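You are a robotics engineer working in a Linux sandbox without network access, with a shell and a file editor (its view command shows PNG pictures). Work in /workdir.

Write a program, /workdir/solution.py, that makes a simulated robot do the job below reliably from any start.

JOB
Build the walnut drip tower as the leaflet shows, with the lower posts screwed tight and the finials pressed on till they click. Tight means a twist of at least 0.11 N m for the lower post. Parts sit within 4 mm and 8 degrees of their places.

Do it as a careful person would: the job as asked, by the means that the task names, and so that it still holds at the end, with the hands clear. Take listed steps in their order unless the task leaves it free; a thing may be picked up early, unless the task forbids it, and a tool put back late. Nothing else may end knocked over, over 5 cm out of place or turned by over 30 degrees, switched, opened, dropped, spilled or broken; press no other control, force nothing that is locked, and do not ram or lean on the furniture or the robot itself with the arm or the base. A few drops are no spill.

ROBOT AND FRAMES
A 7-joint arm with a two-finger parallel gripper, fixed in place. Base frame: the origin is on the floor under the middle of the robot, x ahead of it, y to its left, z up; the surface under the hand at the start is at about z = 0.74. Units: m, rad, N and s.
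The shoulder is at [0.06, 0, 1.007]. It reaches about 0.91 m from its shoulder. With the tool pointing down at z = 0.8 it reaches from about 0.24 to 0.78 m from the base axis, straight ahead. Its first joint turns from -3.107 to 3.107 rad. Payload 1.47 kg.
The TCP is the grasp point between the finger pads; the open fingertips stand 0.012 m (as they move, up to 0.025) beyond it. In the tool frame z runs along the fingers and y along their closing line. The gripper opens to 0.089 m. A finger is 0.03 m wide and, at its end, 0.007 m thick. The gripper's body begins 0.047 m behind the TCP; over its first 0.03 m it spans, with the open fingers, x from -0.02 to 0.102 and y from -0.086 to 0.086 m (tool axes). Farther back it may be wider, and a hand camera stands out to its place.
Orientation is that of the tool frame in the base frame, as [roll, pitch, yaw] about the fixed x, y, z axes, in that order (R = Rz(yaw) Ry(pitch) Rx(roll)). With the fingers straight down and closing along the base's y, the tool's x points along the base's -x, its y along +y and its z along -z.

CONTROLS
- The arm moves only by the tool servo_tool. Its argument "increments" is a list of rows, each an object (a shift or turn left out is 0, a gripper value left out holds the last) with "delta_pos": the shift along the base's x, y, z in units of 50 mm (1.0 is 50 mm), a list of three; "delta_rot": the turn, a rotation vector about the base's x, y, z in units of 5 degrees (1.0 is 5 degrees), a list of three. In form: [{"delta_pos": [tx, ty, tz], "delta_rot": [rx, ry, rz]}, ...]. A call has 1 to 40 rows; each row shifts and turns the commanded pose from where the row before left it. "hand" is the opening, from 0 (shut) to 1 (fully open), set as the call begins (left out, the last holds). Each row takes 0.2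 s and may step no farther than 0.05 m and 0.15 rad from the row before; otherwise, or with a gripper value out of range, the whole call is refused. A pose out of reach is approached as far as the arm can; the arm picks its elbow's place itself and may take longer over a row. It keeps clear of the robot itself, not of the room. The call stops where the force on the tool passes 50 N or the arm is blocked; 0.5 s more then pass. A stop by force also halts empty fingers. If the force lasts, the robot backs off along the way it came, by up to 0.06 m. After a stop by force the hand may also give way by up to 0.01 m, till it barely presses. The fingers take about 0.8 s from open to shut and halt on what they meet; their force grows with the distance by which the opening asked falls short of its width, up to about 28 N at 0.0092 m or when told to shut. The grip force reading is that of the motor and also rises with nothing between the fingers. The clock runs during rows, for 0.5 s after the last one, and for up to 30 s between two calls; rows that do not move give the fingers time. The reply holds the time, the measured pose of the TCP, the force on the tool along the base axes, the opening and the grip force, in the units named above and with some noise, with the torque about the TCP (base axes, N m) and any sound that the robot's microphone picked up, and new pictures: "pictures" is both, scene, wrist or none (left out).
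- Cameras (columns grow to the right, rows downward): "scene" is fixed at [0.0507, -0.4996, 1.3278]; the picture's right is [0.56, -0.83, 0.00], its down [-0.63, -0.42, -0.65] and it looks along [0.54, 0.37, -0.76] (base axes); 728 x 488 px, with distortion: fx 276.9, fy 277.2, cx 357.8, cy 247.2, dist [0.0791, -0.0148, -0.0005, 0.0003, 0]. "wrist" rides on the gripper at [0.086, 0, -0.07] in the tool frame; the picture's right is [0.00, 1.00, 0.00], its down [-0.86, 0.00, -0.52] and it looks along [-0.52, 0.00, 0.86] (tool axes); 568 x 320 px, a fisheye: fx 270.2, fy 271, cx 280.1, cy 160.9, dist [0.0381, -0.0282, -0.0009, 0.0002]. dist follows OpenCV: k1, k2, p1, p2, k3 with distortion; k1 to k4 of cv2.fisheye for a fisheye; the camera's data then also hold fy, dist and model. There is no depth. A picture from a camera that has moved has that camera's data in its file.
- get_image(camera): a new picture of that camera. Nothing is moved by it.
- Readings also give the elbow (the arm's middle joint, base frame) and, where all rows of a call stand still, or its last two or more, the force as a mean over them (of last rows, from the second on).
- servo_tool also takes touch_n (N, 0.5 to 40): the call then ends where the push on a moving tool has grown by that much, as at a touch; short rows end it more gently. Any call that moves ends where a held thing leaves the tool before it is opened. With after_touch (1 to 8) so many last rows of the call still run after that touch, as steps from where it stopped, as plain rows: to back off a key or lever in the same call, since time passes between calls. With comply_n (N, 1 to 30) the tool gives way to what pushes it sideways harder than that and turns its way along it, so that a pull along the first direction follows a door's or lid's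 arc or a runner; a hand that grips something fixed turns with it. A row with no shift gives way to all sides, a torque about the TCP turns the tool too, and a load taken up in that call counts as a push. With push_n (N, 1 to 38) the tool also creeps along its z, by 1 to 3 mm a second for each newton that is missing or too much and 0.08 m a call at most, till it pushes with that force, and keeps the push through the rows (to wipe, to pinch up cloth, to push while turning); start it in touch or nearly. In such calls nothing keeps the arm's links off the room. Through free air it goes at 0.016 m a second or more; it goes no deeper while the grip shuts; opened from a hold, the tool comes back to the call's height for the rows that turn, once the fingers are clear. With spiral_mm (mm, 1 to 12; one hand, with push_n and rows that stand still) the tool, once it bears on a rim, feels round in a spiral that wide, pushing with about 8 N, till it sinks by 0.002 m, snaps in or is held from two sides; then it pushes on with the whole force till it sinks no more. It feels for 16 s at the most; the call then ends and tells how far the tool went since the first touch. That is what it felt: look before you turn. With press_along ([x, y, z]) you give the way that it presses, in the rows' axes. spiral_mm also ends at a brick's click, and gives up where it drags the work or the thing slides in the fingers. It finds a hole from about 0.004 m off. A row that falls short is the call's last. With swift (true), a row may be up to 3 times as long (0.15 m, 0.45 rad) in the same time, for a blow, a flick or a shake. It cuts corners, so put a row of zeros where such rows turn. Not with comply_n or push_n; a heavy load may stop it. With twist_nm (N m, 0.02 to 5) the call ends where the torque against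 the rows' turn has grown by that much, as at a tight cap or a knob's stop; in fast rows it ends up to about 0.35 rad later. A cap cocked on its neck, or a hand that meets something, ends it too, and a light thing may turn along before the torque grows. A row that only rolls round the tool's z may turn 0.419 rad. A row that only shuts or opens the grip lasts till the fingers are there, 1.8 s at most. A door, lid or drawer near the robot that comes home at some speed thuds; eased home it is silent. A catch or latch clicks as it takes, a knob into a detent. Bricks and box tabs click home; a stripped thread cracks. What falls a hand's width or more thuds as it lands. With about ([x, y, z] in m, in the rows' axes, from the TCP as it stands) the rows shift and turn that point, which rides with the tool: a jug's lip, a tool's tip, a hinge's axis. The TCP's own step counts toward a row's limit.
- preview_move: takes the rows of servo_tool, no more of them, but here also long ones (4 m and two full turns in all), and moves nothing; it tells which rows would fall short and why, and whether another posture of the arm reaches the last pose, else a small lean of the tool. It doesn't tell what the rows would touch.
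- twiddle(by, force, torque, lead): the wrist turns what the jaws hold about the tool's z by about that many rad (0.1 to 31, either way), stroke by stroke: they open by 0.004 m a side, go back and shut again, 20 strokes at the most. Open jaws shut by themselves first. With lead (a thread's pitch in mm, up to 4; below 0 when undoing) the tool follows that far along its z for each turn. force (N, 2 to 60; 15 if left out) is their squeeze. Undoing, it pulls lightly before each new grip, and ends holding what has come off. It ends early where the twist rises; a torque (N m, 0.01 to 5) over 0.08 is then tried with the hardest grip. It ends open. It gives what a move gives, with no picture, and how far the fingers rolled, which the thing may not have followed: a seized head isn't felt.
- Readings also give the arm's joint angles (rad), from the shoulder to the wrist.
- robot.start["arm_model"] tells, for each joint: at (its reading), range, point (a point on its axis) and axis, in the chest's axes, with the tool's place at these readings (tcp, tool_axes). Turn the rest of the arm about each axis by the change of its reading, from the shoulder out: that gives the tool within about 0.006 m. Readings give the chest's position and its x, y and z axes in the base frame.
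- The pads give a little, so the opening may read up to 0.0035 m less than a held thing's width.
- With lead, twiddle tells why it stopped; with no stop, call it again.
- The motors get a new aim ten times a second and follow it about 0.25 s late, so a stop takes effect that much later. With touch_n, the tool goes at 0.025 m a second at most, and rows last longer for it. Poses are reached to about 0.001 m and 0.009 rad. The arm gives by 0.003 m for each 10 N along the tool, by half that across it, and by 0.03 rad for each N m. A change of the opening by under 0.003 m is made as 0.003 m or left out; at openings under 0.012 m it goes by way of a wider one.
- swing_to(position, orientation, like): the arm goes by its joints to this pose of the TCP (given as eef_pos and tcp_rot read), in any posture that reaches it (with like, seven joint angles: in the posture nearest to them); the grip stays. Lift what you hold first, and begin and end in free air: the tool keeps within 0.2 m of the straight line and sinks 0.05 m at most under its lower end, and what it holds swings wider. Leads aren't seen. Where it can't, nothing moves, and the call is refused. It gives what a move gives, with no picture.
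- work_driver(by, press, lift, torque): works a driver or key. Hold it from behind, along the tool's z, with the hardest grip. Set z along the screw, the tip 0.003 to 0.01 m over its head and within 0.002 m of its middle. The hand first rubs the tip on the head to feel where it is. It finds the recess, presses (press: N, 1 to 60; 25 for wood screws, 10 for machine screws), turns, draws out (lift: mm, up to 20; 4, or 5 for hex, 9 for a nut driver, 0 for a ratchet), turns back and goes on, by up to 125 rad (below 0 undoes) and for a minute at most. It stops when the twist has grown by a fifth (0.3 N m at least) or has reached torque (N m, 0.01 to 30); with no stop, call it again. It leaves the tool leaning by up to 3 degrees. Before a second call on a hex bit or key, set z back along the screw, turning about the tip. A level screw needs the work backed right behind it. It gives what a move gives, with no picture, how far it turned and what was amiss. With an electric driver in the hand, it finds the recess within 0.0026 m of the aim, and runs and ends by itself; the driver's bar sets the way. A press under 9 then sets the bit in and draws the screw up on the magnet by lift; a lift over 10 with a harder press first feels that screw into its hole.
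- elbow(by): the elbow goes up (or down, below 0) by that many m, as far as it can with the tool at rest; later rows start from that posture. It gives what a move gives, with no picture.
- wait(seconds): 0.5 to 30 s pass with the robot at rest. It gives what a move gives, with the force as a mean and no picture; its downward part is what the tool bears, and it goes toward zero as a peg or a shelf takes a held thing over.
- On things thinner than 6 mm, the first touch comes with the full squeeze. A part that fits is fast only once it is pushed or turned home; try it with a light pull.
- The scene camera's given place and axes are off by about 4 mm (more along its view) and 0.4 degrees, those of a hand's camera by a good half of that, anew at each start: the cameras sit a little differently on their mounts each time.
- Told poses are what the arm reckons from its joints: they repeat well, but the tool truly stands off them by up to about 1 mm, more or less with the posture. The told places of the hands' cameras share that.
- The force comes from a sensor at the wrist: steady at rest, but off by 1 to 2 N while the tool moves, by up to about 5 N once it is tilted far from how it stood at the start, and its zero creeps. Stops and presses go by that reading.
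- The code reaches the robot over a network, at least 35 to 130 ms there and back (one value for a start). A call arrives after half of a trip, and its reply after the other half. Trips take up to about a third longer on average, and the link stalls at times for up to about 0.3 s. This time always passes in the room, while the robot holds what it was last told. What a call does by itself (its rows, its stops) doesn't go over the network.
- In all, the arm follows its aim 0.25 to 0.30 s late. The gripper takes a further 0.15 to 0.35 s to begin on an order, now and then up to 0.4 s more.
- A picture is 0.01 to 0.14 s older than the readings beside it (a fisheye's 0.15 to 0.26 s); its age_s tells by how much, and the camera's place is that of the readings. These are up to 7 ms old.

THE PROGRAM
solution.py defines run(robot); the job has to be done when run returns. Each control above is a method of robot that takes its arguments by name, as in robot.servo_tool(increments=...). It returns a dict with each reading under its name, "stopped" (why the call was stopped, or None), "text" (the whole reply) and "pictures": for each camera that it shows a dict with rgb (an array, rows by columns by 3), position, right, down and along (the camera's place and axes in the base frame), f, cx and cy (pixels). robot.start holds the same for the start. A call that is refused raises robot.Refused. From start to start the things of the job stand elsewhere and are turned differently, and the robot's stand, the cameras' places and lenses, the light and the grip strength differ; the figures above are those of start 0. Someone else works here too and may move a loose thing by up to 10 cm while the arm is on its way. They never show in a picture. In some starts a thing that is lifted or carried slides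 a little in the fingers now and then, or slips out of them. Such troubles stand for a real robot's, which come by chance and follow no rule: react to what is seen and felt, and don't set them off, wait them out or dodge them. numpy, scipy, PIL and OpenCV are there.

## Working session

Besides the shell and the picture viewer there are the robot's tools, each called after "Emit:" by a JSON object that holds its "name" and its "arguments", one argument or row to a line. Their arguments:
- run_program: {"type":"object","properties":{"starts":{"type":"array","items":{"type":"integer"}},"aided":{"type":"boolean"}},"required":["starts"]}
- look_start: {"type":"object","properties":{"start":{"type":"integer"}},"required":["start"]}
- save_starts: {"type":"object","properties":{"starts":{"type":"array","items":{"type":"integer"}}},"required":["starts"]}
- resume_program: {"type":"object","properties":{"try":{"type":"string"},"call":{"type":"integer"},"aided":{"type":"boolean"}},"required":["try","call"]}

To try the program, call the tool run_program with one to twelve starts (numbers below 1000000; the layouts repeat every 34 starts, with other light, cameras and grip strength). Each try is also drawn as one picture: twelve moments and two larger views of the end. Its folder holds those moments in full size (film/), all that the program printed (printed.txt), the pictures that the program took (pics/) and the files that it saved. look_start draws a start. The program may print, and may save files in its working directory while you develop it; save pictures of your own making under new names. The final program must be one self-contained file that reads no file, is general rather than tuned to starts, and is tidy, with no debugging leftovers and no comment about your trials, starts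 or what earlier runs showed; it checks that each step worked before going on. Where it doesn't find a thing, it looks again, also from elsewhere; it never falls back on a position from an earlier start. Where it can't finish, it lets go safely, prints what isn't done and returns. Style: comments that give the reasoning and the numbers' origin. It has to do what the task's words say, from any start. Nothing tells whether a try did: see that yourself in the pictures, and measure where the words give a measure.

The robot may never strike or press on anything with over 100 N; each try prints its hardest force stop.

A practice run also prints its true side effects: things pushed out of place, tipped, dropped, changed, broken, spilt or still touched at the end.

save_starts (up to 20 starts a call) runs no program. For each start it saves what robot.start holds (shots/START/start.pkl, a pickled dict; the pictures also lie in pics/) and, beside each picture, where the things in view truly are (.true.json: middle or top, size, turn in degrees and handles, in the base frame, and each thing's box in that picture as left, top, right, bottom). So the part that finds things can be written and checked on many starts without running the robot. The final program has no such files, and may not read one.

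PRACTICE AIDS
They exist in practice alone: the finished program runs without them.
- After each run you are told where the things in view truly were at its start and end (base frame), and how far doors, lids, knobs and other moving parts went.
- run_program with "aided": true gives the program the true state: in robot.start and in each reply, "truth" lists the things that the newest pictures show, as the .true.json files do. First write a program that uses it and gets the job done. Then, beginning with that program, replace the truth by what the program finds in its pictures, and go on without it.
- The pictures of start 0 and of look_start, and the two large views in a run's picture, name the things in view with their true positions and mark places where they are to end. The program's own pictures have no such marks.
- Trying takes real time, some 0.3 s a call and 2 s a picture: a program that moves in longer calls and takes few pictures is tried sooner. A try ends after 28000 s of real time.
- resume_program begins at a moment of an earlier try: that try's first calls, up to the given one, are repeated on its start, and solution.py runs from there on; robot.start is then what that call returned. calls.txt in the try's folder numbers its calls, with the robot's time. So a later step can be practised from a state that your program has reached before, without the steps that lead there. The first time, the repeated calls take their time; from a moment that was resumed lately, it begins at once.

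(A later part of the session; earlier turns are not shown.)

```bash
cd /workdir && ls && wc -l src/* && cat src/10_geom* src/20_shapes*
```

```text
dev_hooks.py
dev_survey.py
dv.py
ed.py
fix006.pkl
fix008.pkl
geo.py
kin0.py
lib0.py
m1.py
m2.py
mk.py
mont.py
ov.py
pics
refine.py
runs
rz.py
shots
showlog.py
solution.py
src
src_v1
start0
stock
t_core.py
t_dry.py
t_find.py
t_hold.py
t_lie.py
t_plan.py
t_rebin.py
t_route.py
t_rz.py
t_side.py
t_stock.py
t_up.py
tab.py
tab2.py
v
   93 src/10_geom.py
  205 src/20_shapes.py
  268 src/30_arm.py
  255 src/40_sight.py
  181 src/50_find.py
  111 src/60_plan.py
  686 src/70_job.py
 1799 total
from collections import namedtuple
from contextlib import suppress
from itertools import product

import cv2
import numpy as np
from scipy import ndimage
from scipy.sparse.csgraph import dijkstra
from scipy.spatial.transform import Rotation

MM = 0.001
DEG = np.pi / 180
UP = np.array([0.0, 0.0, 1.0])


# ---------------------------------------------------------------- geometry

def unit(v):
    v = np.asarray(v, float)
    return v / (np.linalg.norm(v, axis=-1, keepdims=True) + 1e-12)


def cross(a, b):
    return np.array([a[1] * b[2] - a[2] * b[1], a[2] * b[0] - a[0] * b[2], a[0] * b[1] - a[1] * b[0]])


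def turn(vector):
    """The rotation matrix of a rotation vector."""
    return Rotation.from_rotvec(np.asarray(vector, float)).as_matrix()


def turn_between(old, new):
    """The rotation vector that carries one orientation into another."""
    return Rotation.from_matrix(new @ old.T).as_rotvec()


def heading(angle):
    return np.array([np.cos(angle), np.sin(angle), 0.0])


def bearing(v):
    return np.arctan2(v[1], v[0])


def wrap(angle):
    return (angle + np.pi) % (2 * np.pi) - np.pi


def angle_between(a, b):
    return np.arccos(np.clip(unit(a) @ unit(b), -1, 1))


class Pose:
    """A place and an orientation."""

    def __init__(self, p, R=None):
        self.p = np.array(p, float)
        self.R = np.eye(3) if R is None else np.array(R, float)

    def __matmul__(self, other):
        return Pose(self.p + self.R @ other.p, self.R @ other.R)

    def inverse(self):
        back = np.linalg.inv(self.R)    # unlike the transpose, this doesn't let rounding errors grow
        return Pose(-back @ self.p, back)

    def apply(self, points):
        return np.asarray(points, float) @ self.R.T + self.p

    def local(self, points):
        return (np.asarray(points, float) - self.p) @ self.R

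    def shifted(self, shift):
        return Pose(self.p + shift, self.R)

    def raised(self, height):
        return self.shifted(UP * height)

    def nudged(self, six):
        """Shifted and turned about its own origin, along the outer axes."""
        return Pose(self.p + six[:3], turn(six[3:]) @ self.R)

    @property
    def axis(self):
        return self.R[:, 2]

    @property
    def tilt(self):
        return angle_between(self.axis, UP)

    @property
    def yaw(self):
        return bearing(self.R[:, 0])


# ------------------------------------------------------------------ shapes
# Sizes are in mm, measured on the parts. A shape's origin is the middle of its
# foot when it stands as in the leaflet.

def circle(radius, height, x=0.0, spacing=4 * MM, start=0.0, end=2 * np.pi):
    """Points on a level circle or an arc of it, and their tangents."""
    count = int(round(np.clip(2 * np.pi * radius / spacing, 12, 0.18 / spacing) * (end - start) / (2 * np.pi)))
    a = start + (np.arange(count) + 0.5) * (end - start) / max(count, 1)
    c, s = np.cos(a), np.sin(a)
    return np.array([x + radius * c, radius * s, 0 * a + height]).T, np.array([-s, c, 0 * a]).T


def segment(start, end, spacing=4 * MM):
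    """Points on a straight edge, and their tangents."""
    run = np.subtract(end, start)
    count = int(np.clip(round(np.linalg.norm(run) / spacing), 1, 30))
    return start + (np.arange(count)[:, None] + 0.5) / count * run, np.tile(unit(run), (count, 1))


def joined(edges):
    return tuple(np.vstack(column) for column in zip(*edges))


def from_box(beyond):
    """The signed distance from a box, given how far points lie beyond its faces."""
    return np.linalg.norm(np.maximum(beyond, 0), axis=-1) + np.minimum(beyond.max(-1), 0)


def inner_points(shape):
    """Points inside the material: from any side, they show the part's colour."""
    box = np.random.default_rng(0).uniform(-1, 1, (4000, 3)) * [shape.radius, shape.radius, shape.height / 2]
    points = box + shape.middle
    return points[shape.distance(points) < -0.7 * MM][:150]


class Turned:
    """A part with an axis of revolution.

    outside and bore run upward as (radius, height); rims are the circles that
    show as edges in a picture.
    """
    round = True
    CELL = 0.5 * MM
    PAD = 20 * MM

    def __init__(self, name, outside, bore, rims, colour):
        self.name, self.colour = name, colour
        self.outside = np.array(outside) * MM
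        self.rims = np.array(rims) * MM
        self.radius, self.height = self.outside.max(0)
        self.middle = UP * self.height / 2
        self.bound = np.hypot(self.radius, self.height / 2)
        self.edges = {spacing: joined([circle(*rim, 0, spacing) for rim in self.rims]) for spacing in (2 * MM, 4 * MM)}
        profile = np.vstack([[0, 0], self.outside, [0, self.height]])
        self.corners, self.runs = profile[:-1], np.diff(profile, axis=0)
        # Convex corners that are no rims show only where they make the silhouette.
        self.bulges = [k for k in range(1, len(self.runs)) if np.linalg.det(self.runs[k - 1:k + 1]) > 0
                       and abs(self.rims - self.corners[k]).max(1).min() > 1.2 * MM]
        r = np.arange(0, self.radius + self.PAD, self.CELL)[:, None]
        z = np.arange(-self.PAD, self.height + self.PAD, self.CELL) + self.CELL / 2
        solid = r < np.interp(z, *self.outside.T[::-1], left=0, right=0)
        if bore:
            solid &= r >= np.interp(z, *np.array(bore).T[::-1] * MM, left=0, right=0)
        edt = ndimage.distance_transform_edt
        self.field = np.where(solid, 0.5 - edt(solid), edt(~solid) - 0.5) * self.CELL
        heights = np.union1d(self.outside[:, 1], np.arange(0, self.height, 12 * MM))
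        rings = [(np.interp(h, *self.outside.T[::-1]), h) for h in heights]
        self.skin = joined([circle(*ring) for ring in rings + list(self.outside)])[0][::2]
        self.core = inner_points(self)

    def distance(self, points):
        """Signed distance of points (own frame) from the material."""
        r, z = np.hypot(points[..., 0], points[..., 1]), points[..., 2] + self.PAD
        i = np.minimum(r / self.CELL + 0.5, self.field.shape[0] - 1).astype(int)
        j = np.clip(z / self.CELL, 0, self.field.shape[1] - 1).astype(int)
        beyond = np.hypot(np.maximum(r - self.radius, 0),
                          np.maximum(abs(points[..., 2] - self.height / 2) - self.height / 2, 0))
        return np.where(beyond > self.PAD, beyond, self.field[i, j])

    def contour(self, eye):
        """The rims, and the lines where the surface turns away from the eye."""
        spacing = (2 if np.linalg.norm(eye - self.middle) < 0.2 else 4) * MM
        (r, z), (dr, dz), toward = self.corners.T, self.runs.T, bearing(eye)
        facing = np.arccos(np.clip((r * dz + dr * (eye[2] - z)) / (np.hypot(*eye[:2]) * dz + 1e-12), -1, 1))
        edges = [self.edges[spacing]]
        for side in (-1, 1):
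            for k in np.flatnonzero((dz > 2 * MM) & (abs(np.cos(facing)) < 0.95)):
                out = heading(toward + side * facing[k])
                start = out * r[k] + UP * z[k]
                edges.append(segment(start, start + out * dr[k] + UP * dz[k], spacing))
            edges += [circle(r[k], z[k], 0, spacing, *sorted(toward + side * facing[k - 1:k + 1])) for k in self.bulges]
        return joined(edges)

    def depth_below(self, axis):
        """How far the part reaches below its origin when its axis points this way."""
        return max(self.outside @ [np.hypot(*axis[:2]), -axis[2]])


class Board:
    """A flat, oblong part; rims are circles on it as (radius, height, x)."""
    round = False

    def __init__(self, name, size, rims, colour, hole=0.0, inset=0.0):
        self.name, self.colour, self.hole = name, colour, hole * MM
        self.half = np.array(size) * MM / 2
        self.height = size[2] * MM
        self.radius = np.hypot(*self.half[:2])
        self.middle = UP * self.height / 2
        self.bound = np.linalg.norm(self.half)
        self.rims = np.array(rims).reshape(-1, 3) * MM
        x, y, z = *(self.half[:2] - inset * MM), self.height - inset * MM
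        corners = np.array([(x, y, z), (-x, y, z), (-x, -y, z), (x, -y, z)])
        sides = [segment(a, b) for a, b in zip(corners, np.roll(corners, 1, 0))]
        self.edges = joined(sides + [circle(*rim) for rim in self.rims])
        top = joined(sides)[0][::2]
        self.skin = np.vstack([top, top * [1, 1, 0]])
        self.core = inner_points(self)

    def distance(self, points):
        box = from_box(abs(points - self.middle) - self.half)
        return np.maximum(box, self.hole - np.hypot(points[..., 0], points[..., 1])) if self.hole else box

    def contour(self, eye):
        return self.edges

    def depth_below(self, axis):
        return 0.0


class Tray(Board):
    """A shallow tray: a floor within a thin rim with round corners."""
    FLOOR = 6 * MM
    RIM = 2.7 * MM
    CORNER = 12 * MM

    def beyond(self, points):
        """How far points lie outside the rim, seen from above."""
        q = abs(points[..., :2]) - self.half[:2] + self.CORNER
        return from_box(q) - self.CORNER

    def distance(self, points):
        beyond, z = self.beyond(points), points[..., 2]
        return np.minimum(from_box(np.stack([abs(beyond + self.RIM / 2) - self.RIM / 2, z - self.height], -1)),
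                          from_box(np.stack([beyond, z - self.FLOOR], -1)))

    def contour(self, eye):
        points, tangents = self.edges
        straight = (abs(points[:, :2]) < self.half[:2] - self.CORNER).any(1)
        points, tangents = points[straight], tangents[straight]
        return joined([(points, tangents), (points + self.RIM * np.cross(tangents, UP), tangents)])


POST_X = 72 * MM        # studs and shelf holes lie this far from the middle

BASE = Board("base", (190, 120, 18), [(44.7, 20.5, 0), (42.1, 20.5, 0)], "wood", inset=0.4)
TRAY = Tray("tray", (270, 329.4, 16.5), [], "tray")
SHELF = Board("shelf", (184, 58, 10), [(22, 10, 0), (5.5, 10, 72), (5.5, 10, -72)], "wood", hole=22)
LOWER_POST = Turned("lower post", [(9.9, 0), (9.9, 122), (4.9, 122), (4.9, 156), (3.5, 157.5)], [],
                    [(10, 121.8), (5, 155.8), (3.5, 157.7)], "wood brass")
UPPER_POST = Turned("upper post", [(9.8, 0), (9.9, 128), (4.9, 128), (4.9, 147), (3.5, 148.5)], [],
                    [(10, 128.2), (4.9, 129), (5, 147), (3.5, 148.7)], "dark brass")
CARAFE = Turned("carafe", [(38, 0), (38.5, 3), (40.2, 30), (40.5, 52), (24.6, 78), (24.6, 100.5)],
                [(36.5, 4), (38.5, 52), (22.6, 78), (22.6, 100.5)], [(38.5, 3), (24.3, 100.5), (22.5, 100.3)], "glass")
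COVER = Turned("carafe cover", [(20, 0), (20, 8), (27, 8), (27, 15)], [(8, 0), (8, 15)],
               [(27, 9), (27, 15), (8, 15)], "dark")
RING = Turned("seat ring", [(21.7, 0), (21.7, 8.5), (27, 8.5), (27, 16)], [(18.5, 0), (18.5, 16)],
              [(27, 9.3), (27, 15.8), (18.4, 15.7), (18.6, 1.2)], "white")
BREW_GLASS = Turned("brew glass", [(3, 0), (3, 10), (17.3, 12), (17.3, 19), (27.8, 25.5), (27.8, 94.5)],
                    [(15, 22), (25.6, 28), (25.6, 94.5)], [(27.3, 25.2), (28, 94.5), (25.6, 94.5)], "glass")
FILTER = Turned("stone filter", [(23.2, 0), (24, 4.5), (2.4, 4.5), (2.4, 45), (6, 45), (6, 57), (4.5, 58.5)], [],
                [(23.8, 4.4), (20.6, 6), (6, 57), (4.4, 58.5)], "white stone")
DISH = Turned("shower dish", [(24.5, 0), (24.5, 6), (29.3, 6), (29.3, 16.2)],
              [(23, 2), (23, 7), (28, 8), (28, 16.2)], [(29.3, 6.4), (29.3, 16.3)], "copper glint")
FINIAL = Turned("finial", [(10.1, 0), (10.4, 5), (10.4, 11.5), (10, 16), (6.5, 22)], [],
                [(10.3, 6), (6.6, 21.8)], "brass glint")
VALVE = Turned("drip valve", [(2.7, 0), (2.7, 8), (5, 8), (5, 27), (17.5, 27), (17.5, 40), (24, 40), (24, 48.2)],
               [(15.5, 30), (15.5, 48.2)], [(24, 48.2), (15.6, 47.2)], "brass glint")
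WATER_GLASS = Turned("water glass", [(12.8, 0), (12.8, 14), (28.4, 25.5), (29.5, 96)],
                     [(11.5, 16), (27, 27), (27.7, 96)], [(28.5, 26), (29.7, 96), (27.7, 96)], "glass")
LID = Turned("lid", [(27, 0), (27, 6.5), (30.5, 6.5), (30.7, 10.6), (9, 13.5), (9, 27.3)], [],
             [(30.7, 10.7), (8.9, 13.5), (9, 27.2)], "wood")
HOLDERS = [Turned("holder", [(radius, 0), (radius, height)], [(radius - 3.5, 0), (radius - 3.5, height)],
                  [(radius, 0), (radius, height), (radius - 3.5, height)], "holder")
           for radius, height in ((22.5, 22), (23, 39), (18, 10))]
# What the posts and the shelves rest in or on, on their trays.
COLLAR = Turned("collar", [(14, 0), (14, 12)], [(11, 0), (11, 12)], [(14, 12)], None)
RIBS = Board("ribs", (96, 44, 7), [], None)
BASE.hub = Turned("brass ring", [(42, 17), (42, 20.5)], [], BASE.rims[:, :2] / MM, "wood")
SHELF.hub = Turned("shelf hole", [(29, 6.5), (29, 10)], [(22, 6.5), (22, 10)], [(22, 10)], "wood")


class Thing:
    """A shape at a place in the room; rating tells how well pictures bear that out, from 0 to 1."""

    def __init__(self, shape, pose, rating=0.0):
        self.shape, self.pose, self.rating = shape, pose, rating

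    @property
    def middle(self):
        return self.pose.apply(self.shape.middle)

    def distance(self, points):
        return self.shape.distance(self.pose.local(points))
```

```bash
cd /workdir && cat src/30_arm*
```

```text
# ----------------------------------------------------------- hand and arm

TABLE = 0.74
SHOULDER = np.array([0.06, 0.0, 1.007])
FULL_OPENING = 0.089
FLIP = np.diag([1.0, -1.0, -1.0])
# The hand camera in the tool frame; its columns are right, down and along.
LENS = Pose([0.086, 0, -0.07], [[0, -0.8556, -0.5176], [1, 0, 0], [0, -0.5176, 0.8556]])
LENS_TILT = 31.2 * DEG


def hand_pose(p, yaw, lean=0.0, roll=0.0):
    """The hand pointing down, its camera on the side yaw; a lean lifts the camera."""
    return Pose(p, Rotation.from_euler("ZYX", [yaw, -lean, roll]).as_matrix() @ FLIP)


def hand_angles(pose):
    yaw, pitch, roll = Rotation.from_matrix(pose.R @ FLIP).as_euler("ZYX")
    return yaw, -pitch, roll


def outward(p):
    return bearing(p - SHOULDER)


def tip_depth(width):
    """How far the fingertips stand beyond the TCP: they swing on 55 mm links."""
    return np.sqrt(0.055 ** 2 - (width / 2 - 0.009) ** 2) - 0.030


def hand_balls(width):
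    """The hand as balls (x, y, z, radius) in the tool frame; the fingertips come first."""
    tip, pad = tip_depth(width), width / 2
    # Along their edges the points are so close that a tray's rim can't pass between them.
    edges = [(x, 0) for x in np.linspace(-0.015, 0.015, 9)] + list(product((-0.015, 0.015), np.arange(4, 21, 4) * MM))
    balls = [(x, side * (pad + y), tip - z, 0.0) for side in (-1, 1)
             for x, z in edges + [(0, 0.007), (0, 0.014)] for y in (0, 0.007 + z / 6)]
    for side in (-1, 1):
        for x in (-0.01, 0, 0.01):
            balls += [(x, side * (pad + 0.006), tip - 0.025, 0.006), (x, side * (pad + 0.009), tip - 0.039, 0.009)]
        balls += [(0, side * (pad + 0.016), tip - 0.058, 0.016), (0, side * (pad + 0.028), tip - 0.08, 0.015)]
    balls += [(0, y, -0.07, 0.024) for y in (-0.032, -0.011, 0.011, 0.032)]
    balls += [(0, y, z, 0.036) for y in (-0.02, 0.02) for z in (-0.095, -0.13)]
    balls += [(0, 0, z, 0.044) for z in (-0.17, -0.21, -0.25)]
    balls += [(-0.043, 0, -0.088, 0.024), (-0.043, 0, -0.113, 0.024)]          # sensor box
    balls += [(0.05, 0, -0.115, 0.012), (0.07, 0, -0.10, 0.012), (0.093, 0, -0.081, 0.025)]  # camera
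    return np.array(balls)


def postures(poses):
    """For each pose: the joint angles with the elbow up, the arm's spare reach, and balls along its links.

    Link lengths are those of robot.start["arm_model"]. The wrist lies 0.247 m
    behind the TCP and 0.076 m to the side, in the plane of forearm and tool.
    """
    def dot(a, b):
        return (a * b).sum(1)

    def link(slope):
        return out * np.sin(slope)[:, None] + UP * np.cos(slope)[:, None]

    upper, fore = np.hypot(0.0525, 0.293), np.hypot(0.0775, 0.3425)
    p, x, z = np.array([(pose.p - SHOULDER, pose.R[:, 0], pose.axis) for pose in poses]).swapaxes(0, 1)
    forearm = unit(p * [1, 1, 0])
    for _ in range(8):
        side = unit(forearm - dot(forearm, z)[:, None] * z)
        wrist = p - 0.247 * z - 0.076 * side
        out, span = unit(wrist * [1, 1, 0]), np.linalg.norm(wrist, axis=1)
        slope, d = np.arccos(wrist[:, 2] / span), np.clip(span, 0.06, upper + fore)
        first = slope - np.arccos(np.minimum(1, (upper ** 2 + d * d - fore ** 2) / (2 * upper * d)))
        second = slope + np.arccos(np.minimum(1, (fore ** 2 + d * d - upper ** 2) / (2 * fore * d))) + 0.2225
        before, forearm = forearm, link(second)
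    normal, hinge = np.cross(UP, out), np.cross(side, z)
    q = np.array([bearing(out.T), first - 0.1773, 0 * first, second - first + 0.1773,
                  np.arctan2(dot(np.cross(normal, hinge), forearm), dot(normal, hinge)),
                  np.arccos(np.clip(dot(forearm, z), -1, 1)), np.arctan2(dot(np.cross(side, x), z), dot(side, x))])
    # Keep off the joints' limits and the straight wrist, where the arm has to whirl.
    usable = ((q[3] < 3.08) & (abs(q[4]) < 1.9) & (q[5] > 0.3) & (q[5] < 2.9) & (abs(q[6]) < 2.9)
              & (dot(before, forearm) > np.cos(0.05)))
    elbow = upper * link(first)
    links = SHOULDER + np.concatenate([np.linspace(0 * elbow, elbow, 5, axis=1), np.linspace(elbow, wrist, 7, axis=1)], 1)
    return Postures(q.T, np.where(usable, upper + fore - span, -1.0), np.dstack([links, np.full(links.shape[:2], 0.07)]))


Postures = namedtuple("Postures", "angles spare links")


def to_polar(pose):
    """Bearing, distance and height from the shoulder's axis, and the hand's angles to that bearing."""
    yaw, lean, roll = hand_angles(pose)
    v = pose.p - SHOULDER
    return np.array([bearing(v), np.hypot(*v[:2]), pose.p[2], wrap(yaw - bearing(v)), lean, roll])


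def from_polar(c):
    p = SHOULDER * [1, 1, 0] + heading(c[0]) * c[1] + UP * c[2]
    return hand_pose(p, c[0] + c[3], c[4], c[5])


def polar_span(a, b):
    """The length of the way between two polar poses, and the hand's turn on it."""
    d = b - a
    return (np.linalg.norm([d[0] * max(a[1], b[1]), d[1], d[2]]),
            np.linalg.norm([d[0] + d[3], d[4], d[5]]) + abs(d[5]) / 2)


def arc(start, end, step, swing=0.14):
    """Poses from start to end that go round the shoulder and never wind the wrist past its stop."""
    a, b = to_polar(start), to_polar(end)
    count = int(np.ceil(max(*np.divide(polar_span(a, b), (step, swing)), 1e-6)))
    return [from_polar(a + (b - a) * k / count) for k in range(1, count + 1)]


def backed(hand, distance):
    return hand.shifted(-hand.axis * distance)


def detours(end):
    """Places by which to leave or reach a pose: higher, nearer the robot, with the hand as it is or straight."""
    c = to_polar(end)
    heights = [c[2] + 0.025, c[2] + 0.06] + [z for z in (0.94, 1.01, 1.08, 1.15, 1.22, 1.3) if z > c[2] + 0.08]
    radii = [c[1]] + [r for r in (c[1] - 0.04, 0.55, 0.45, 0.32) if r < c[1] - 0.03]
    attitudes = [c[3:]] + [[0, lean, 0] for lean in (0, 0.5) if np.linalg.norm(c[3:] - [0, lean, 0]) > 0.45]
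    return ([backed(end, 0.04), backed(end, 0.08)]
            + [from_polar([c[0], r, z, *angles]) for z, r, angles in product(heights, radii, attitudes)])


def line(start, end, step):
    shift, swing = end.p - start.p, turn_between(start.R, end.R)
    count = int(np.ceil(max(np.linalg.norm(shift) / step, np.linalg.norm(swing) / 0.14, 1e-6)))
    return [start.nudged(np.r_[shift, swing] * k / count) for k in range(1, count + 1)]


class Trouble(Exception):
    """A step did not go as it should."""


class Room:
    """What the arm has to keep clear of."""

    def __init__(self):
        self.fixtures, self.loose, self.tower = [], [], []

    @property
    def things(self):
        return self.fixtures + self.loose + self.tower

    def gaps(self, poses, balls, ignore=()):
        """For each pose, how near the arm and the hand's balls come to anything, up to 5 cm; -1 out of reach."""
        arm = postures(poses)
        centres = np.hstack([[pose.apply(balls[:, :3]) for pose in poses], arm.links[..., :3]])
        radii = np.hstack([np.tile(balls[:, 3], (len(poses), 1)), arm.links[..., 3]])
        gaps = np.minimum(0.05, centres[..., 2] - radii - TABLE)
        low, high = centres.min((0, 1)) - 0.12, centres.max((0, 1)) + 0.12
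        for thing in self.things:
            middle, bound = thing.middle, thing.shape.bound
            if thing not in ignore and (low < middle + bound).all() and (high > middle - bound).all():
                near = ((centres - middle) ** 2).sum(-1) < (bound + radii + 0.05) ** 2
                gaps[near] = np.minimum(gaps[near], thing.distance(centres[near]) - radii[near])
        return np.where(arm.spare > 0.001, gaps.min(1), -1.0)

    def gap(self, poses, balls, ignore=()):
        return self.gaps(poses, balls, ignore).min()

    def route(self, start, goal, balls, ignore=()):
        """The legs of a short, free way, or None. Legs are checked only once the shortest way leads over them."""
        ends = np.array([start.p, goal.p])
        tight = np.maximum(self.gaps([start, goal], balls, ignore), -0.004)

        def toll(poses):
            """A way may be as tight as its ends are there; farther on it needs 8 mm, and should have 3 cm."""
            gaps = self.gaps(poses, balls, ignore)
            away = np.linalg.norm(np.array([pose.p for pose in poses])[:, None] - ends, axis=2)
            needed = np.minimum(0.008, (np.minimum(0.7 * tight, tight - MM) + 0.15 * away).min(1))
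            wanted = np.minimum(0.03, (tight + 0.3 * away).min(1))
            return np.inf if (gaps < needed).any() else 25 * max(0, (wanted - gaps).max())

        if toll(arc(start, goal, 0.012, 0.07)) == 0:
            return [(start, goal)]
        stops = [start, goal] + [pose for end in (start, goal) for pose in detours(end) if toll([pose]) < 0.4]
        polar = [to_polar(stop) for stop in stops]
        costs = np.array([[np.dot(polar_span(a, b), (1, 0.08)) + 0.02 for a in polar] for b in polar])
        checked = set()
        while len(checked) < 2500:
            lengths, before = dijkstra(costs, indices=0, return_predecessors=True)
            if np.isinf(lengths[1]):
                break
            way = [1]
            while way[0]:
                way.insert(0, before[way[0]])
            legs = [leg for leg in zip(way, way[1:]) if leg not in checked]
            if not legs:
                return [(stops[a], stops[b]) for a, b in zip(way, way[1:])]
            for a, b in legs:
                checked |= {(a, b), (b, a)}
                # Most legs that fail do so grossly, which a coarse look shows sooner.
                extra = toll(arc(stops[a], stops[b], 0.06, 0.4))
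                costs[a, b] = costs[b, a] = costs[a, b] + (extra if np.isinf(extra) else toll(arc(stops[a], stops[b], 0.012, 0.07)))
        return None


class Arm:
    """The robot's controls, in terms of poses.

    Rows move the commanded pose, and the joints settle up to 0.6 mm off it, now
    to this side, now to that. So aim, the estimate of that pose, follows the
    readings only slowly; going by each reading would double the scatter.
    """

    def __init__(self, robot):
        self.robot, self.heard = robot, ""
        self.read(robot.start)

    def read(self, reply, aim=None):
        self.reply = reply
        self.pose = Pose(reply["eef_pos"], Rotation.from_euler("xyz", reply["tcp_rot"]).as_matrix())
        self.width = reply["gripper_width"]
        self.force = np.array(reply.get("mean force", reply["wrist_force"]))
        self.stopped = reply["stopped"]
        self.heard += "".join(row for row in reply["text"].splitlines() if row.startswith("heard"))
        self.aim = self.pose
        if aim and not self.stopped:
            miss = np.r_[self.pose.p - aim.p, turn_between(aim.R, self.pose.R)]
            if np.linalg.norm(miss[:3]) < 2.5 * MM and np.linalg.norm(miss[3:]) < 0.02:
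                self.aim = aim.nudged(0.3 * miss)

    def follow(self, poses, rest=0, width=None, look=False, **options):
        """Go through poses, one row each, then rest for some rows. True if nothing stopped the arm."""
        poses = list(poses)
        poses += [poses[-1] if poses else self.aim] * rest
        if width is not None:
            options["hand"] = float(np.clip(width / FULL_OPENING, 0, 1))
        while poses:
            part, poses = poses[:40], poses[40:]
            rows = [{} if new is old else {"delta_pos": ((new.p - old.p) / 0.05).tolist(),
                                           "delta_rot": (turn_between(old.R, new.R) / (5 * DEG)).tolist()}
                    for old, new in zip([self.aim] + part, part)]
            if look and not poses:
                options["pictures"] = "wrist"
            self.read(self.robot.servo_tool(increments=rows, **options), part[-1])
            if self.stopped:
                return False
            if poses:
                poses[:1] = line(self.aim, poses[0], 0.048)
        return True

    def straight(self, goal, step=0.02, **options):
        return self.follow(line(self.aim, goal, step), **options)

    def shift(self, by, step=0.02, **options):
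        return self.straight(self.aim.shifted(by), step, **options)

    def grip(self, width, **options):
        self.follow([], rest=1, width=width, **options)

    def unwind(self, pose):
        """Go to a pose by the joints, into the posture with which the ways are planned."""
        orientation = Rotation.from_matrix(pose.R).as_euler("xyz")
        with suppress(self.robot.Refused):
            self.read(self.robot.swing_to(position=pose.p.tolist(), orientation=orientation.tolist(),
                                          like=postures([pose]).angles[0].tolist()))

    def lift_elbow(self):
        """Long moves let the elbow drift sideways, and the ways are planned with it on top."""
        if np.linalg.norm(self.reply["elbow"] - postures([self.pose]).links[0, 4, :3]) > 0.06:
            self.read(self.robot.elbow(by=0.15))
```

```bash
cd /workdir && cat src/40_sight* src/50_find*
```

```text
# ---------------------------------------------------------------- pictures

class Camera:
    """What all hand pictures of a run share: the mount's error and the colour balance."""

    def __init__(self):
        self.fix = np.zeros(6)
        self.gain = np.ones(3, np.float32)


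class View:
    """A picture of the hand camera."""
    ZOOM = 2            # the edge field has this many cells to a pixel

    def __init__(self, camera, picture, hand, width):
        self.camera, self.picture, self.hand, self.width = camera, picture, hand, width
        self.told = Pose(picture["position"], np.column_stack([picture[k] for k in ("right", "down", "along")]))
        self.rgb = picture["rgb"]
        # The square root evens out the grain and gives dark parts their due.
        self.tone = 16 * np.sqrt(self.rgb + np.float32(8))
        self.clear, self.tint, self.fields = self.clear_pixels(), None, None
        self.grain = np.median(abs(self.tensor())[self.clear > 0])

    def lens(self, fix=None):
        fix = self.camera.fix if fix is None else fix
        return self.told @ Pose(fix[:3], turn(fix[3:]))

    def project(self, points, lens=None):
        x, y, z = np.moveaxis((lens or self.lens()).local(points), -1, 0)
        picture, r = self.picture, np.hypot(x, y) + 1e-12
        t = np.minimum(np.arctan2(r, z), 1.4)
        scale = t * np.polyval([*picture["dist"][::-1], 1], t * t) / r
        return np.stack([picture["cx"] + picture["f"] * scale * x, picture["cy"] + picture["fy"] * scale * y], -1)

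    def clear_pixels(self):
        """The pixels that show the room: inside the image circle and not on a finger."""
        rows, columns = self.rgb.shape[:2]
        clear = np.zeros((rows, columns), np.uint8)
        cv2.circle(clear, (int(self.picture["cx"]), int(self.picture["cy"])), int(1.04 * self.picture["f"]), 1, -1)
        for block in finger_blocks(self.width):
            outline = cv2.convexHull(self.project(self.hand.apply(block)).astype(np.int32))
            cv2.fillConvexPoly(clear, outline, 0)
        return cv2.erode(clear, np.ones((5, 5), np.uint8), borderValue=0)

    def at(self, image, uv, how=cv2.INTER_LINEAR):
        uv = uv.astype(np.float32)
        if uv.ndim == 2:
            return cv2.remap(image, uv[None], None, how)[0]
        return cv2.remap(image, uv, None, how)

    def shows(self, uv):
        return self.at(self.clear, uv, cv2.INTER_NEAREST) > 0

    def colours(self, uv):
        return self.at(self.rgb, uv) * self.camera.gain

    def tensor(self):
        """The squared gradient as a complex number, so with twice its direction."""
        smooth = cv2.GaussianBlur(self.tone, None, 0.6)
        return ((cv2.Scharr(smooth, -1, 1, 0) + 1j * cv2.Scharr(smooth, -1, 0, 1)) ** 2).mean(-1) / 32 ** 2

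    def field(self, tint):
        """For finding a part of this colour: the edges, and where the colour shows.

        An edge's strength saturates, so that weak ones count too; glass makes
        none but weak ones. The doubled direction makes light-to-dark and
        dark-to-light alike, and lets grain and cloth average out.
        """
        if tint != self.tint:
            edges = self.tensor()
            square = abs(edges)
            edges *= self.clear / (square + 3 * self.grain)
            if tint == "glass":
                edges *= faintness(np.sqrt(ndimage.maximum_filter(square, 3)))
            edges = cv2.resize(np.dstack([edges.real, edges.imag]) * 127, None, fx=self.ZOOM, fy=self.ZOOM)
            mask = self.clear * tinted(self.rgb * self.camera.gain, tint)
            self.tint = tint
            self.fields = np.rint(edges).astype(np.int8), np.kron(mask, np.ones((self.ZOOM,) * 2, np.uint8))
        return self.fields


def faintness(slope):
    """1 for an edge that glass could make, falling to 0 for stronger ones."""
    return 1 / (1 + (slope / 13) ** 4)


def finger_blocks(width):
    """The fingers and their links as convex sets of corners in the tool frame, for masking pictures."""
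    tip, pad = tip_depth(width), width / 2
    sections = [(0.015, pad, pad + 0.007, tip), (0.015, pad, pad + 0.013, tip - 0.03),
                (0.016, pad, pad + 0.024, tip - 0.04), (0.018, 0, 0.055, -0.065), (0.03, 0, 0.06, -0.09)]
    return [np.array([(x, side * y, z) for half, inner, outer, z in pair for x in (-half, 0, half)
                      for y in np.linspace(inner, outer, 3)])
            for side in (-1, 1) for pair in zip(sections, sections[1:])]


# Colours, with the table balanced to TABLE_GREEN, as bounds on
# brightness, log(red / green) and log(green / blue).
TABLE_GREEN = np.float32([100, 125, 100])
TINTS = {"table": [(45, -0.32, 0.14), (200, -0.16, 0.32)],
         "tray": [(30, -0.26, -0.12), (190, -0.08, 0.09)],
         "wood": [(20, 0.10, 0.18), (170, 0.40, 0.60)],
         "white": [(125, -0.14, 0.0), (500, 0.06, 0.28)],
         "dark": [(0, -0.30, -0.10), (92, 0.08, 0.30)],
         "holder": [(0, -0.45, -0.35), (125, -0.05, 0.12)],
         "glass": [(60, -0.22, 0.06), (500, 0.0, 0.20)],
         "stone": [(60, -0.10, 0.08), (500, 0.08, 0.34)],
         "glint": [(215, -0.25, 0.10), (500, 0.30, 1.00)],
         "any": [(0, -9, -9), (999, 9, 9)],
         "copper": [(30, 0.08, 0.22), (500, 1.20, 1.20)],
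         "brass": [(25, -0.10, 0.42), (500, 0.30, 3.00)]}


def tinted(colours, tint):
    """Which colours have the tint, or one of several that it names."""
    logs = np.log(colours + 1)
    marks = np.stack([colours.mean(-1), logs[..., 0] - logs[..., 1], logs[..., 1] - logs[..., 2]], -1)
    return np.any([((marks >= TINTS[name][0]) & (marks <= TINTS[name][1])).all(-1) for name in tint.split()], 0)


def tint_of(thing):
    """Standing glass takes any colour from behind it; lying, it shows as a pale veil."""
    return "any" if thing.shape.colour == "glass" and thing.pose.tilt < 0.3 else thing.shape.colour


def hidden(points, eye, blockers):
    """Which points lie behind one of the opaque blockers, seen from the eye."""
    rays, behind = unit(eye - points), np.zeros(len(points), bool)
    for thing in blockers:
        if thing.shape.colour in ("glass", None):
            continue
        bound, offset = thing.shape.bound, thing.middle - points
        along = (offset * rays).sum(1)
        near = np.flatnonzero((along > -bound) & ((offset ** 2).sum(1) - along ** 2 < bound ** 2) & ~behind)
        if len(near):
            steps = np.maximum(along[near] - bound, 1.5 * MM)[:, None] + np.arange(0, 2 * bound, 2.5 * MM)
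            inside = thing.distance(points[near, None] + steps[..., None] * rays[near, None])
            behind[near] = inside.min(1) < -0.6 * MM
    return behind


def outline(things, view, others=()):
    """The points of the things' edges that a picture should show, and their tangents."""
    eye, edges = view.lens().p, []
    for thing in things:
        points, tangents = thing.shape.contour(thing.pose.local(eye))
        edges.append((thing.pose.apply(points), tangents @ thing.pose.R.T))
    points, tangents = joined(edges)
    keep = view.shows(view.project(points))
    keep[keep] = ~hidden(points[keep], eye, [*things, *others])
    return points[keep], tangents[keep]


def find_edges(view, points, tangents, reach, glass):
    """The picture's edges within reach (pixels) across an outline: places, normals, weights, offsets."""
    uv = view.project(points)
    along = unit(view.project(points + 1e-4 * tangents) - uv)
    normal = along[:, ::-1] * [1, -1]
    steps = np.arange(-reach - 2, reach + 2.01, 0.25)
    across = uv[:, None] + steps[:, None] * normal[:, None]
    strips = [view.at(view.tone, across + side * along[:, None], cv2.INTER_CUBIC) for side in (-1, 0, 1)]
    slope = np.linalg.norm(ndimage.gaussian_filter1d(sum(strips) / 3, 2.2, axis=1, order=1), axis=2) * 4
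    askew = np.linalg.norm(ndimage.gaussian_filter1d(strips[2] - strips[0], 2.2, axis=1), axis=2) / 2
    peak = (slope >= np.roll(slope, 1, 1)) & (slope > np.roll(slope, -1, 1)) & (abs(steps) <= reach)
    strength = peak * view.shows(across) * slope ** 2 / (slope ** 2 + 4 * askew ** 2 + 4 * view.grain)
    if glass:
        strength *= 0.3 + 0.7 * faintness(slope)
    best = np.clip((strength * np.exp(-(steps / reach) ** 2)).argmax(1), 1, len(steps) - 2)
    rows = np.arange(len(uv))
    a, b, c = (slope[rows, best + k] for k in (-1, 0, 1))
    offset = steps[best] + 0.25 * np.clip(0.5 * (a - c) / np.minimum(a - 2 * b + c, -1e-6), -1, 1)
    return uv + offset[:, None] * normal, normal, strength[rows, best], offset


def fit(things, views, spread, others=(), reaches=(4, 3, 2, 1.5, 1.2), mount=None, pivot=None):
    """Move the things as one so that their outlines meet the pictures' edges.

    spread holds how far they may be off: three shifts and three turns in the frame
    of pivot, or else about the first one's middle. With mount, a like spread for
    the camera, its error is found as well. Returns the moved things, and the
    share of their outlines that then lies on edges.
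    """
    camera, pivot = views[0].camera, pivot or Pose(things[0].middle)
    glass = tint_of(things[0]) == "glass"
    sigma = np.r_[spread, np.zeros(6) if mount is None else mount]
    free, x, told = np.flatnonzero(sigma), np.zeros(12), camera.fix

    def motion(x):
        return pivot @ Pose(x[:3], turn(x[3:6])) @ pivot.inverse()

    def sightings(reach):
        moved = [Thing(thing.shape, motion(x) @ thing.pose) for thing in things]
        seen = []
        for view in views:
            points, tangents = outline(moved, view, others)
            if len(points):
                seen.append((view, motion(x).local(points), *find_edges(view, points, tangents, reach, glass)))
        return moved, seen

    def misses(x):
        move = motion(x)
        return np.concatenate([((view.project(move.apply(points), view.lens(told + x[6:])) - uv) * normal).sum(1)
                               for view, points, uv, normal, _, _ in seen])

    for reach in reaches:
        _, seen = sightings(reach)
        if not seen:
            return things, 0.0
        strength = np.concatenate([s[4] for s in seen])
        miss = misses(x)
        slopes = np.column_stack([(misses(x + np.eye(12)[k] * sigma[k] * 0.01) - miss) / 0.01 for k in free])
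        step = np.zeros(len(free))
        for _ in range(4):
            # Neighbouring points err alike, so each counts as if it were a whole pixel unsure.
            weight = strength / (1 + ((miss + slopes @ step) / (0.35 * reach)) ** 2)
            step = -np.linalg.solve(slopes.T @ (weight[:, None] * slopes) + np.eye(len(free)),
                                    slopes.T @ (weight * miss) + x[free] / sigma[free])
        x[free] += step * sigma[free]
        camera.fix = told + x[6:]
    moved, seen = sightings(1.2)
    hits = [strength * np.exp(-offset ** 2) for *_, strength, offset in seen]
    return moved, sum(h.sum() for h in hits) / (sum(map(len, hits)) + 10)


def best_views(views, point, count):
    """The pictures that show a point largest and most squarely."""
    def merit(view):
        around = point + 0.025 * np.array([(0, 0, 0), (1, 0, 0), (-1, 0, 0), (0, 1, 0), (0, -1, 0)])
        line_of_sight = view.told.p - point
        return view.shows(view.project(around)).mean() * line_of_sight[2] / (line_of_sight @ line_of_sight)
    merits = np.array([merit(view) for view in views])
    return [views[k] for k in np.argsort(-merits)[:count] if merits[k] > max(0.3 * merits.max(), 0)]


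def match(thing, views, offsets):
    """How well a thing's outline and colour fit the pictures, for each of some small offsets."""
    def look_up(image, points):
        uv = view.project(points + MM * np.eye(4, 3, -1)[:, None])
        moved = uv[0] + np.tensordot(offsets / MM, uv[1:] - uv[0], 1)
        cells = ((moved + 0.5) * view.ZOOM).astype(np.int32)
        rows = image.reshape(image.shape[0] * image.shape[1], -1)
        return rows.take(cells[..., 1] * image.shape[1] + cells[..., 0], 0, mode="clip").reshape(len(offsets), -1)

    edge_sum, colour_sum, count = np.zeros(len(offsets)), 0, 10
    for view in views:
        points, tangents = outline([thing], view)
        if len(points):
            edges, mask = view.field(tint_of(thing))
            facing = -(unit(view.project(points + 1e-4 * tangents) - view.project(points)) @ [1, -1j]) ** 2
            edge_sum += look_up(edges, points) @ np.c_[facing.real, -facing.imag].astype(np.float32).ravel() / 127
            colour_sum += look_up(mask, thing.pose.apply(thing.shape.core[:50])).mean(1) * len(points)
            count += len(points)
    return edge_sum / count * (0.3 + 0.7 * (colour_sum / count) ** 2)


# ------------------------------------------------------------ finding parts

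class Chart:
    """The table from above: for each cell and colour, the share of the pictures that show it there."""
    CELL = 3 * MM
    CORNER = np.array([-0.25, -0.9, TABLE + 0.008])

    def __init__(self, views):
        x, y = np.mgrid[0:1.4:self.CELL, 0:1.9:self.CELL]
        self.points = self.CORNER + np.stack([x, y, 0 * x], -1)
        seen, votes = np.zeros(x.shape), {tint: np.zeros(x.shape, np.float32) for tint in TINTS}
        for view in views:
            uv = view.project(self.points)
            weight = view.shows(uv) * unit(view.told.p - self.points)[..., 2] ** 2
            seen += weight
            colours = view.colours(uv)
            for tint in TINTS:
                votes[tint] += weight * tinted(colours, tint)
        self.seen = seen > 0.1
        for tint in TINTS:
            votes[tint] *= self.seen / (seen + 1e-6)
        self.share = votes

    def disc(self, diameter):
        return cv2.getStructuringElement(cv2.MORPH_ELLIPSE, (int(diameter / self.CELL) | 1,) * 2)

    def patches(self, mask, least_width):
        """The outlines of a mask's patches, largest first."""
        mask = cv2.morphologyEx(mask.astype(np.uint8), cv2.MORPH_OPEN, self.disc(least_width))
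        outlines = cv2.findContours(mask, cv2.RETR_EXTERNAL, cv2.CHAIN_APPROX_SIMPLE)[0]
        return sorted(outlines, key=cv2.contourArea, reverse=True)

    def table_top(self):
        """The space over the table, which is the rectangle round the green patches."""
        green = [patch for patch in self.patches(self.share["table"] > 0.6, 0.04)
                 if cv2.contourArea(patch) * self.CELL ** 2 > 0.008]
        if not green:
            raise Trouble("the table is nowhere to be seen")
        pose, size = self.rectangle(np.vstack(green))
        return Thing(Board("table", [*size / MM, 400], [], None), pose.raised(-0.1))

    def rectangle(self, patch):
        """The pose of the rectangle round a patch, with y along its length, and its size."""
        (y, x), (along_y, along_x), angle = cv2.minAreaRect(patch)
        yaw = (90 * (along_x > along_y) - angle) * DEG
        return (Pose([*self.CORNER[:2] + self.CELL * np.array([x, y]), TABLE], turn(UP * yaw)),
                np.sort([along_x, along_y]) * self.CELL)

    def trays(self, table):
        patches = self.patches((self.share["tray"] > 0.4) & (table.distance(self.points) < 0), 0.009)
        return [Thing(TRAY, pose) for pose, size in map(self.rectangle, patches)
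                if abs(size - 2 * TRAY.half[:2]).max() < 0.06]

    def clutter(self, table, known):
        """Boxes, square to the table, round whatever else takes up a hand's width of it."""
        other = (table.distance(self.points) < 0) & self.seen & (self.share["table"] < 0.1)
        for thing in known:
            other[other] = thing.distance(self.points[other]) > 0.012
        boxes = []
        for patch in self.patches(other, 0.07):
            corners = table.pose.local(self.points[patch[:, 0, 1], patch[:, 0, 0]])[:, :2]
            middle = table.pose.apply([*(corners.min(0) + corners.max(0)) / 2, 0])
            if np.ptp(corners, axis=0).min() > 0.095:
                boxes.append(Thing(Board("bin", [*np.ptp(corners, axis=0) / MM, 100], [], None),
                                   Pose([*middle[:2], TABLE], table.pose.R)))
        return boxes

    def spots(self, tint, table):
        """Places, one tile apart, near which a part of this colour may be."""
        area = table.distance(self.points) < 0
        if tint != "glass":
            area = area & (sum(self.share[name] for name in tint.split()) > 0.35)
        step = int(TILE / self.CELL)
        near = cv2.dilate((area & self.seen).astype(np.uint8), np.ones((step + 4, step + 4), np.uint8))
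        return self.points[::step, ::step][near[::step, ::step] > 0]


TILE = 0.045
OFFSETS = np.array([(x, y, 0) for x in np.arange(-0.024, 0.025, 0.002) for y in np.arange(-0.024, 0.025, 0.002)])


def resting(shape, tilt, yaw, spot):
    """The shape with its middle over a spot and its lowest point on it."""
    R = turn(UP * yaw) @ turn([0, tilt, 0])
    return Thing(shape, Pose(spot - R @ shape.middle * [1, 1, 0] + UP * shape.depth_below(R[:, 2]), R))


def gleam_share(thing, views, others):
    """How much of a glass's mouth shows as a line that is brighter than both its sides."""
    points, tangents = circle(thing.shape.outside[-1, 0] - 1 * MM, thing.shape.height)
    points, tangents, hits, count = thing.pose.apply(points), tangents @ thing.pose.R.T, 0, 10
    for view in views:
        uv = view.project(points)
        along = unit(view.project(points + 1e-4 * tangents) - uv)
        line, *sides = (sum(view.at(view.tone, uv + k * along + side * along[:, ::-1] * [1, -1]).mean(-1)
                            for k in (-1.5, 0, 1.5)) / 3 for side in (0, -2.5, 2.5))
        shown = view.shows(uv) & ~hidden(points, view.told.p, others)
        hits, count = hits + (shown & (line > np.maximum(*sides) + 0.5)).sum(), count + shown.sum()
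    return hits / count


def colour_share(thing, views, others=()):
    """How much of the thing shows in its own colour."""
    points, hits, count = thing.pose.apply(thing.shape.core), 0, 1
    for view in views:
        uv = view.project(points)
        shown = view.shows(uv) & ~hidden(points, view.told.p, others)
        hits, count = hits + (tinted(view.colours(uv), thing.shape.colour) & shown).sum(), count + shown.sum()
    return hits / count


def settle(thing, views, others=(), shift=0.004, lean=0.03):
    """Fit a thing that is roughly placed, and rate the result by its edges and its colour."""
    near = best_views(views, thing.middle, 4)
    if not near:
        return Thing(thing.shape, thing.pose)
    (thing,), support = fit([thing], near, [shift] * 3 + [lean, lean, max(lean, 0.03)], others)
    if tint_of(thing) == "any":
        return Thing(thing.shape, thing.pose, support * min(1.0, gleam_share(thing, near, others) / 0.55))
    return Thing(thing.shape, thing.pose, support * min(1.0, colour_share(thing, near, others) / 0.9) ** 2)


def search(shape, views, spots, tilts, others, possible, keep):
    """The best possible fits of a shape that rests near one of the spots at one of the tilts, each with its rating."""
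    guesses = []
    for spot in spots:
        near = best_views(views, spot + UP * min(shape.radius, shape.height / 2), 3)
        for tilt in tilts:
            if not shape.round:
                # A board's round middle is found first, then the way it is turned.
                score = match(Thing(shape.hub, Pose(spot)), near, OFFSETS)
                if score.max() > 0.08:
                    turned = [resting(shape, 0, yaw, spot + OFFSETS[score.argmax()])
                              for yaw in np.arange(0, np.pi, 3 * DEG)]
                    guesses += [(match(thing, near, OFFSETS[:1] * 0)[0], thing) for thing in turned]
                continue
            for yaw in np.arange(0, 2 * np.pi, 15 * DEG) if np.sin(tilt) > 0.01 else [0]:
                thing = resting(shape, tilt, yaw, spot)
                score = match(thing, near, OFFSETS)
                guesses.append((score.max(), Thing(shape, thing.pose.shifted(OFFSETS[score.argmax()]))))
    found, tried = [], []
    for _, guess in sorted(guesses, key=lambda guess: -guess[0]):
        if len(tried) < keep and possible(guess) and not any(
                np.linalg.norm(guess.middle - old.middle) < 0.012 and angle_between(guess.pose.axis, old.pose.axis) < 0.4
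                for old in tried):
            tried.append(guess)
            found.append(settle(guess, views, others, lean=0.03 if np.sin(guess.pose.tilt) < 0.01 else 0.15))
    return sorted(filter(possible, found), key=lambda thing: -thing.rating)


def measure_hold(view, held):
    """How a part sits in the fingers: as expected, or else slid and swung between the pads.

    Poses are in the tool frame. Returns the pose, whether the part has slid, and how well it fits.
    """
    hand, shape = view.hand, held.shape
    pinch = hand @ Pose([0, 0, tip_depth(view.width) - 0.005])
    expected = Thing(shape, hand @ held.pose)
    (kept,), support = fit([expected], [view], [0.0007, 0.0006, 0.0005, 0.005, 0.008, 0.005], pivot=pinch)
    across = hand.R[:, 1]
    down = unit(across * across[2] - UP)
    steps = np.arange(-4, 4.1, 0.5) * MM
    offsets = np.array([down * d + cross(down, across) * s for d in steps for s in steps[3:-3]])
    guesses = []
    for slide, swing in product((0, 0.008, 0.016, 0.024), np.arange(-24, 25, 2) * DEG):
        pose = (pinch.nudged(np.r_[down * slide, across * swing]) @ pinch.inverse()) @ expected.pose
        # Of poses that look alike, the one that asks for the least sideways creep and swing is the likeliest.
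        score = match(Thing(shape, pose), [view], offsets) * (1 - 30 * abs(offsets @ cross(down, across)) - 0.25 * abs(swing))
        guesses.append((score.max(), Thing(shape, pose.shifted(offsets[score.argmax()]))))
    fits = [fit([guess], [view], [0.001, 0.0006, 0.002, 0.005, 0.03, 0.005], pivot=pinch)
            for _, guess in sorted(guesses, key=lambda guess: -guess[0])[:4]]
    (moved,), better = max(fits, key=lambda result: result[1])
    # One picture hardly tells a shift along its line of sight, so sideways creep needs clear proof.
    motion = moved.pose @ expected.pose.inverse()
    creep = abs((motion.apply(pinch.p) - pinch.p) @ cross(down, across))
    ends = np.array([0 * UP, shape.height * UP])
    slid = (better > support + 0.01 + 30 * creep
            and np.linalg.norm(moved.pose.apply(ends) - kept.pose.apply(ends), axis=1).max() > 1.5 * MM)
    return hand.inverse() @ (moved if slid else kept).pose, slid, max(support, better)
```

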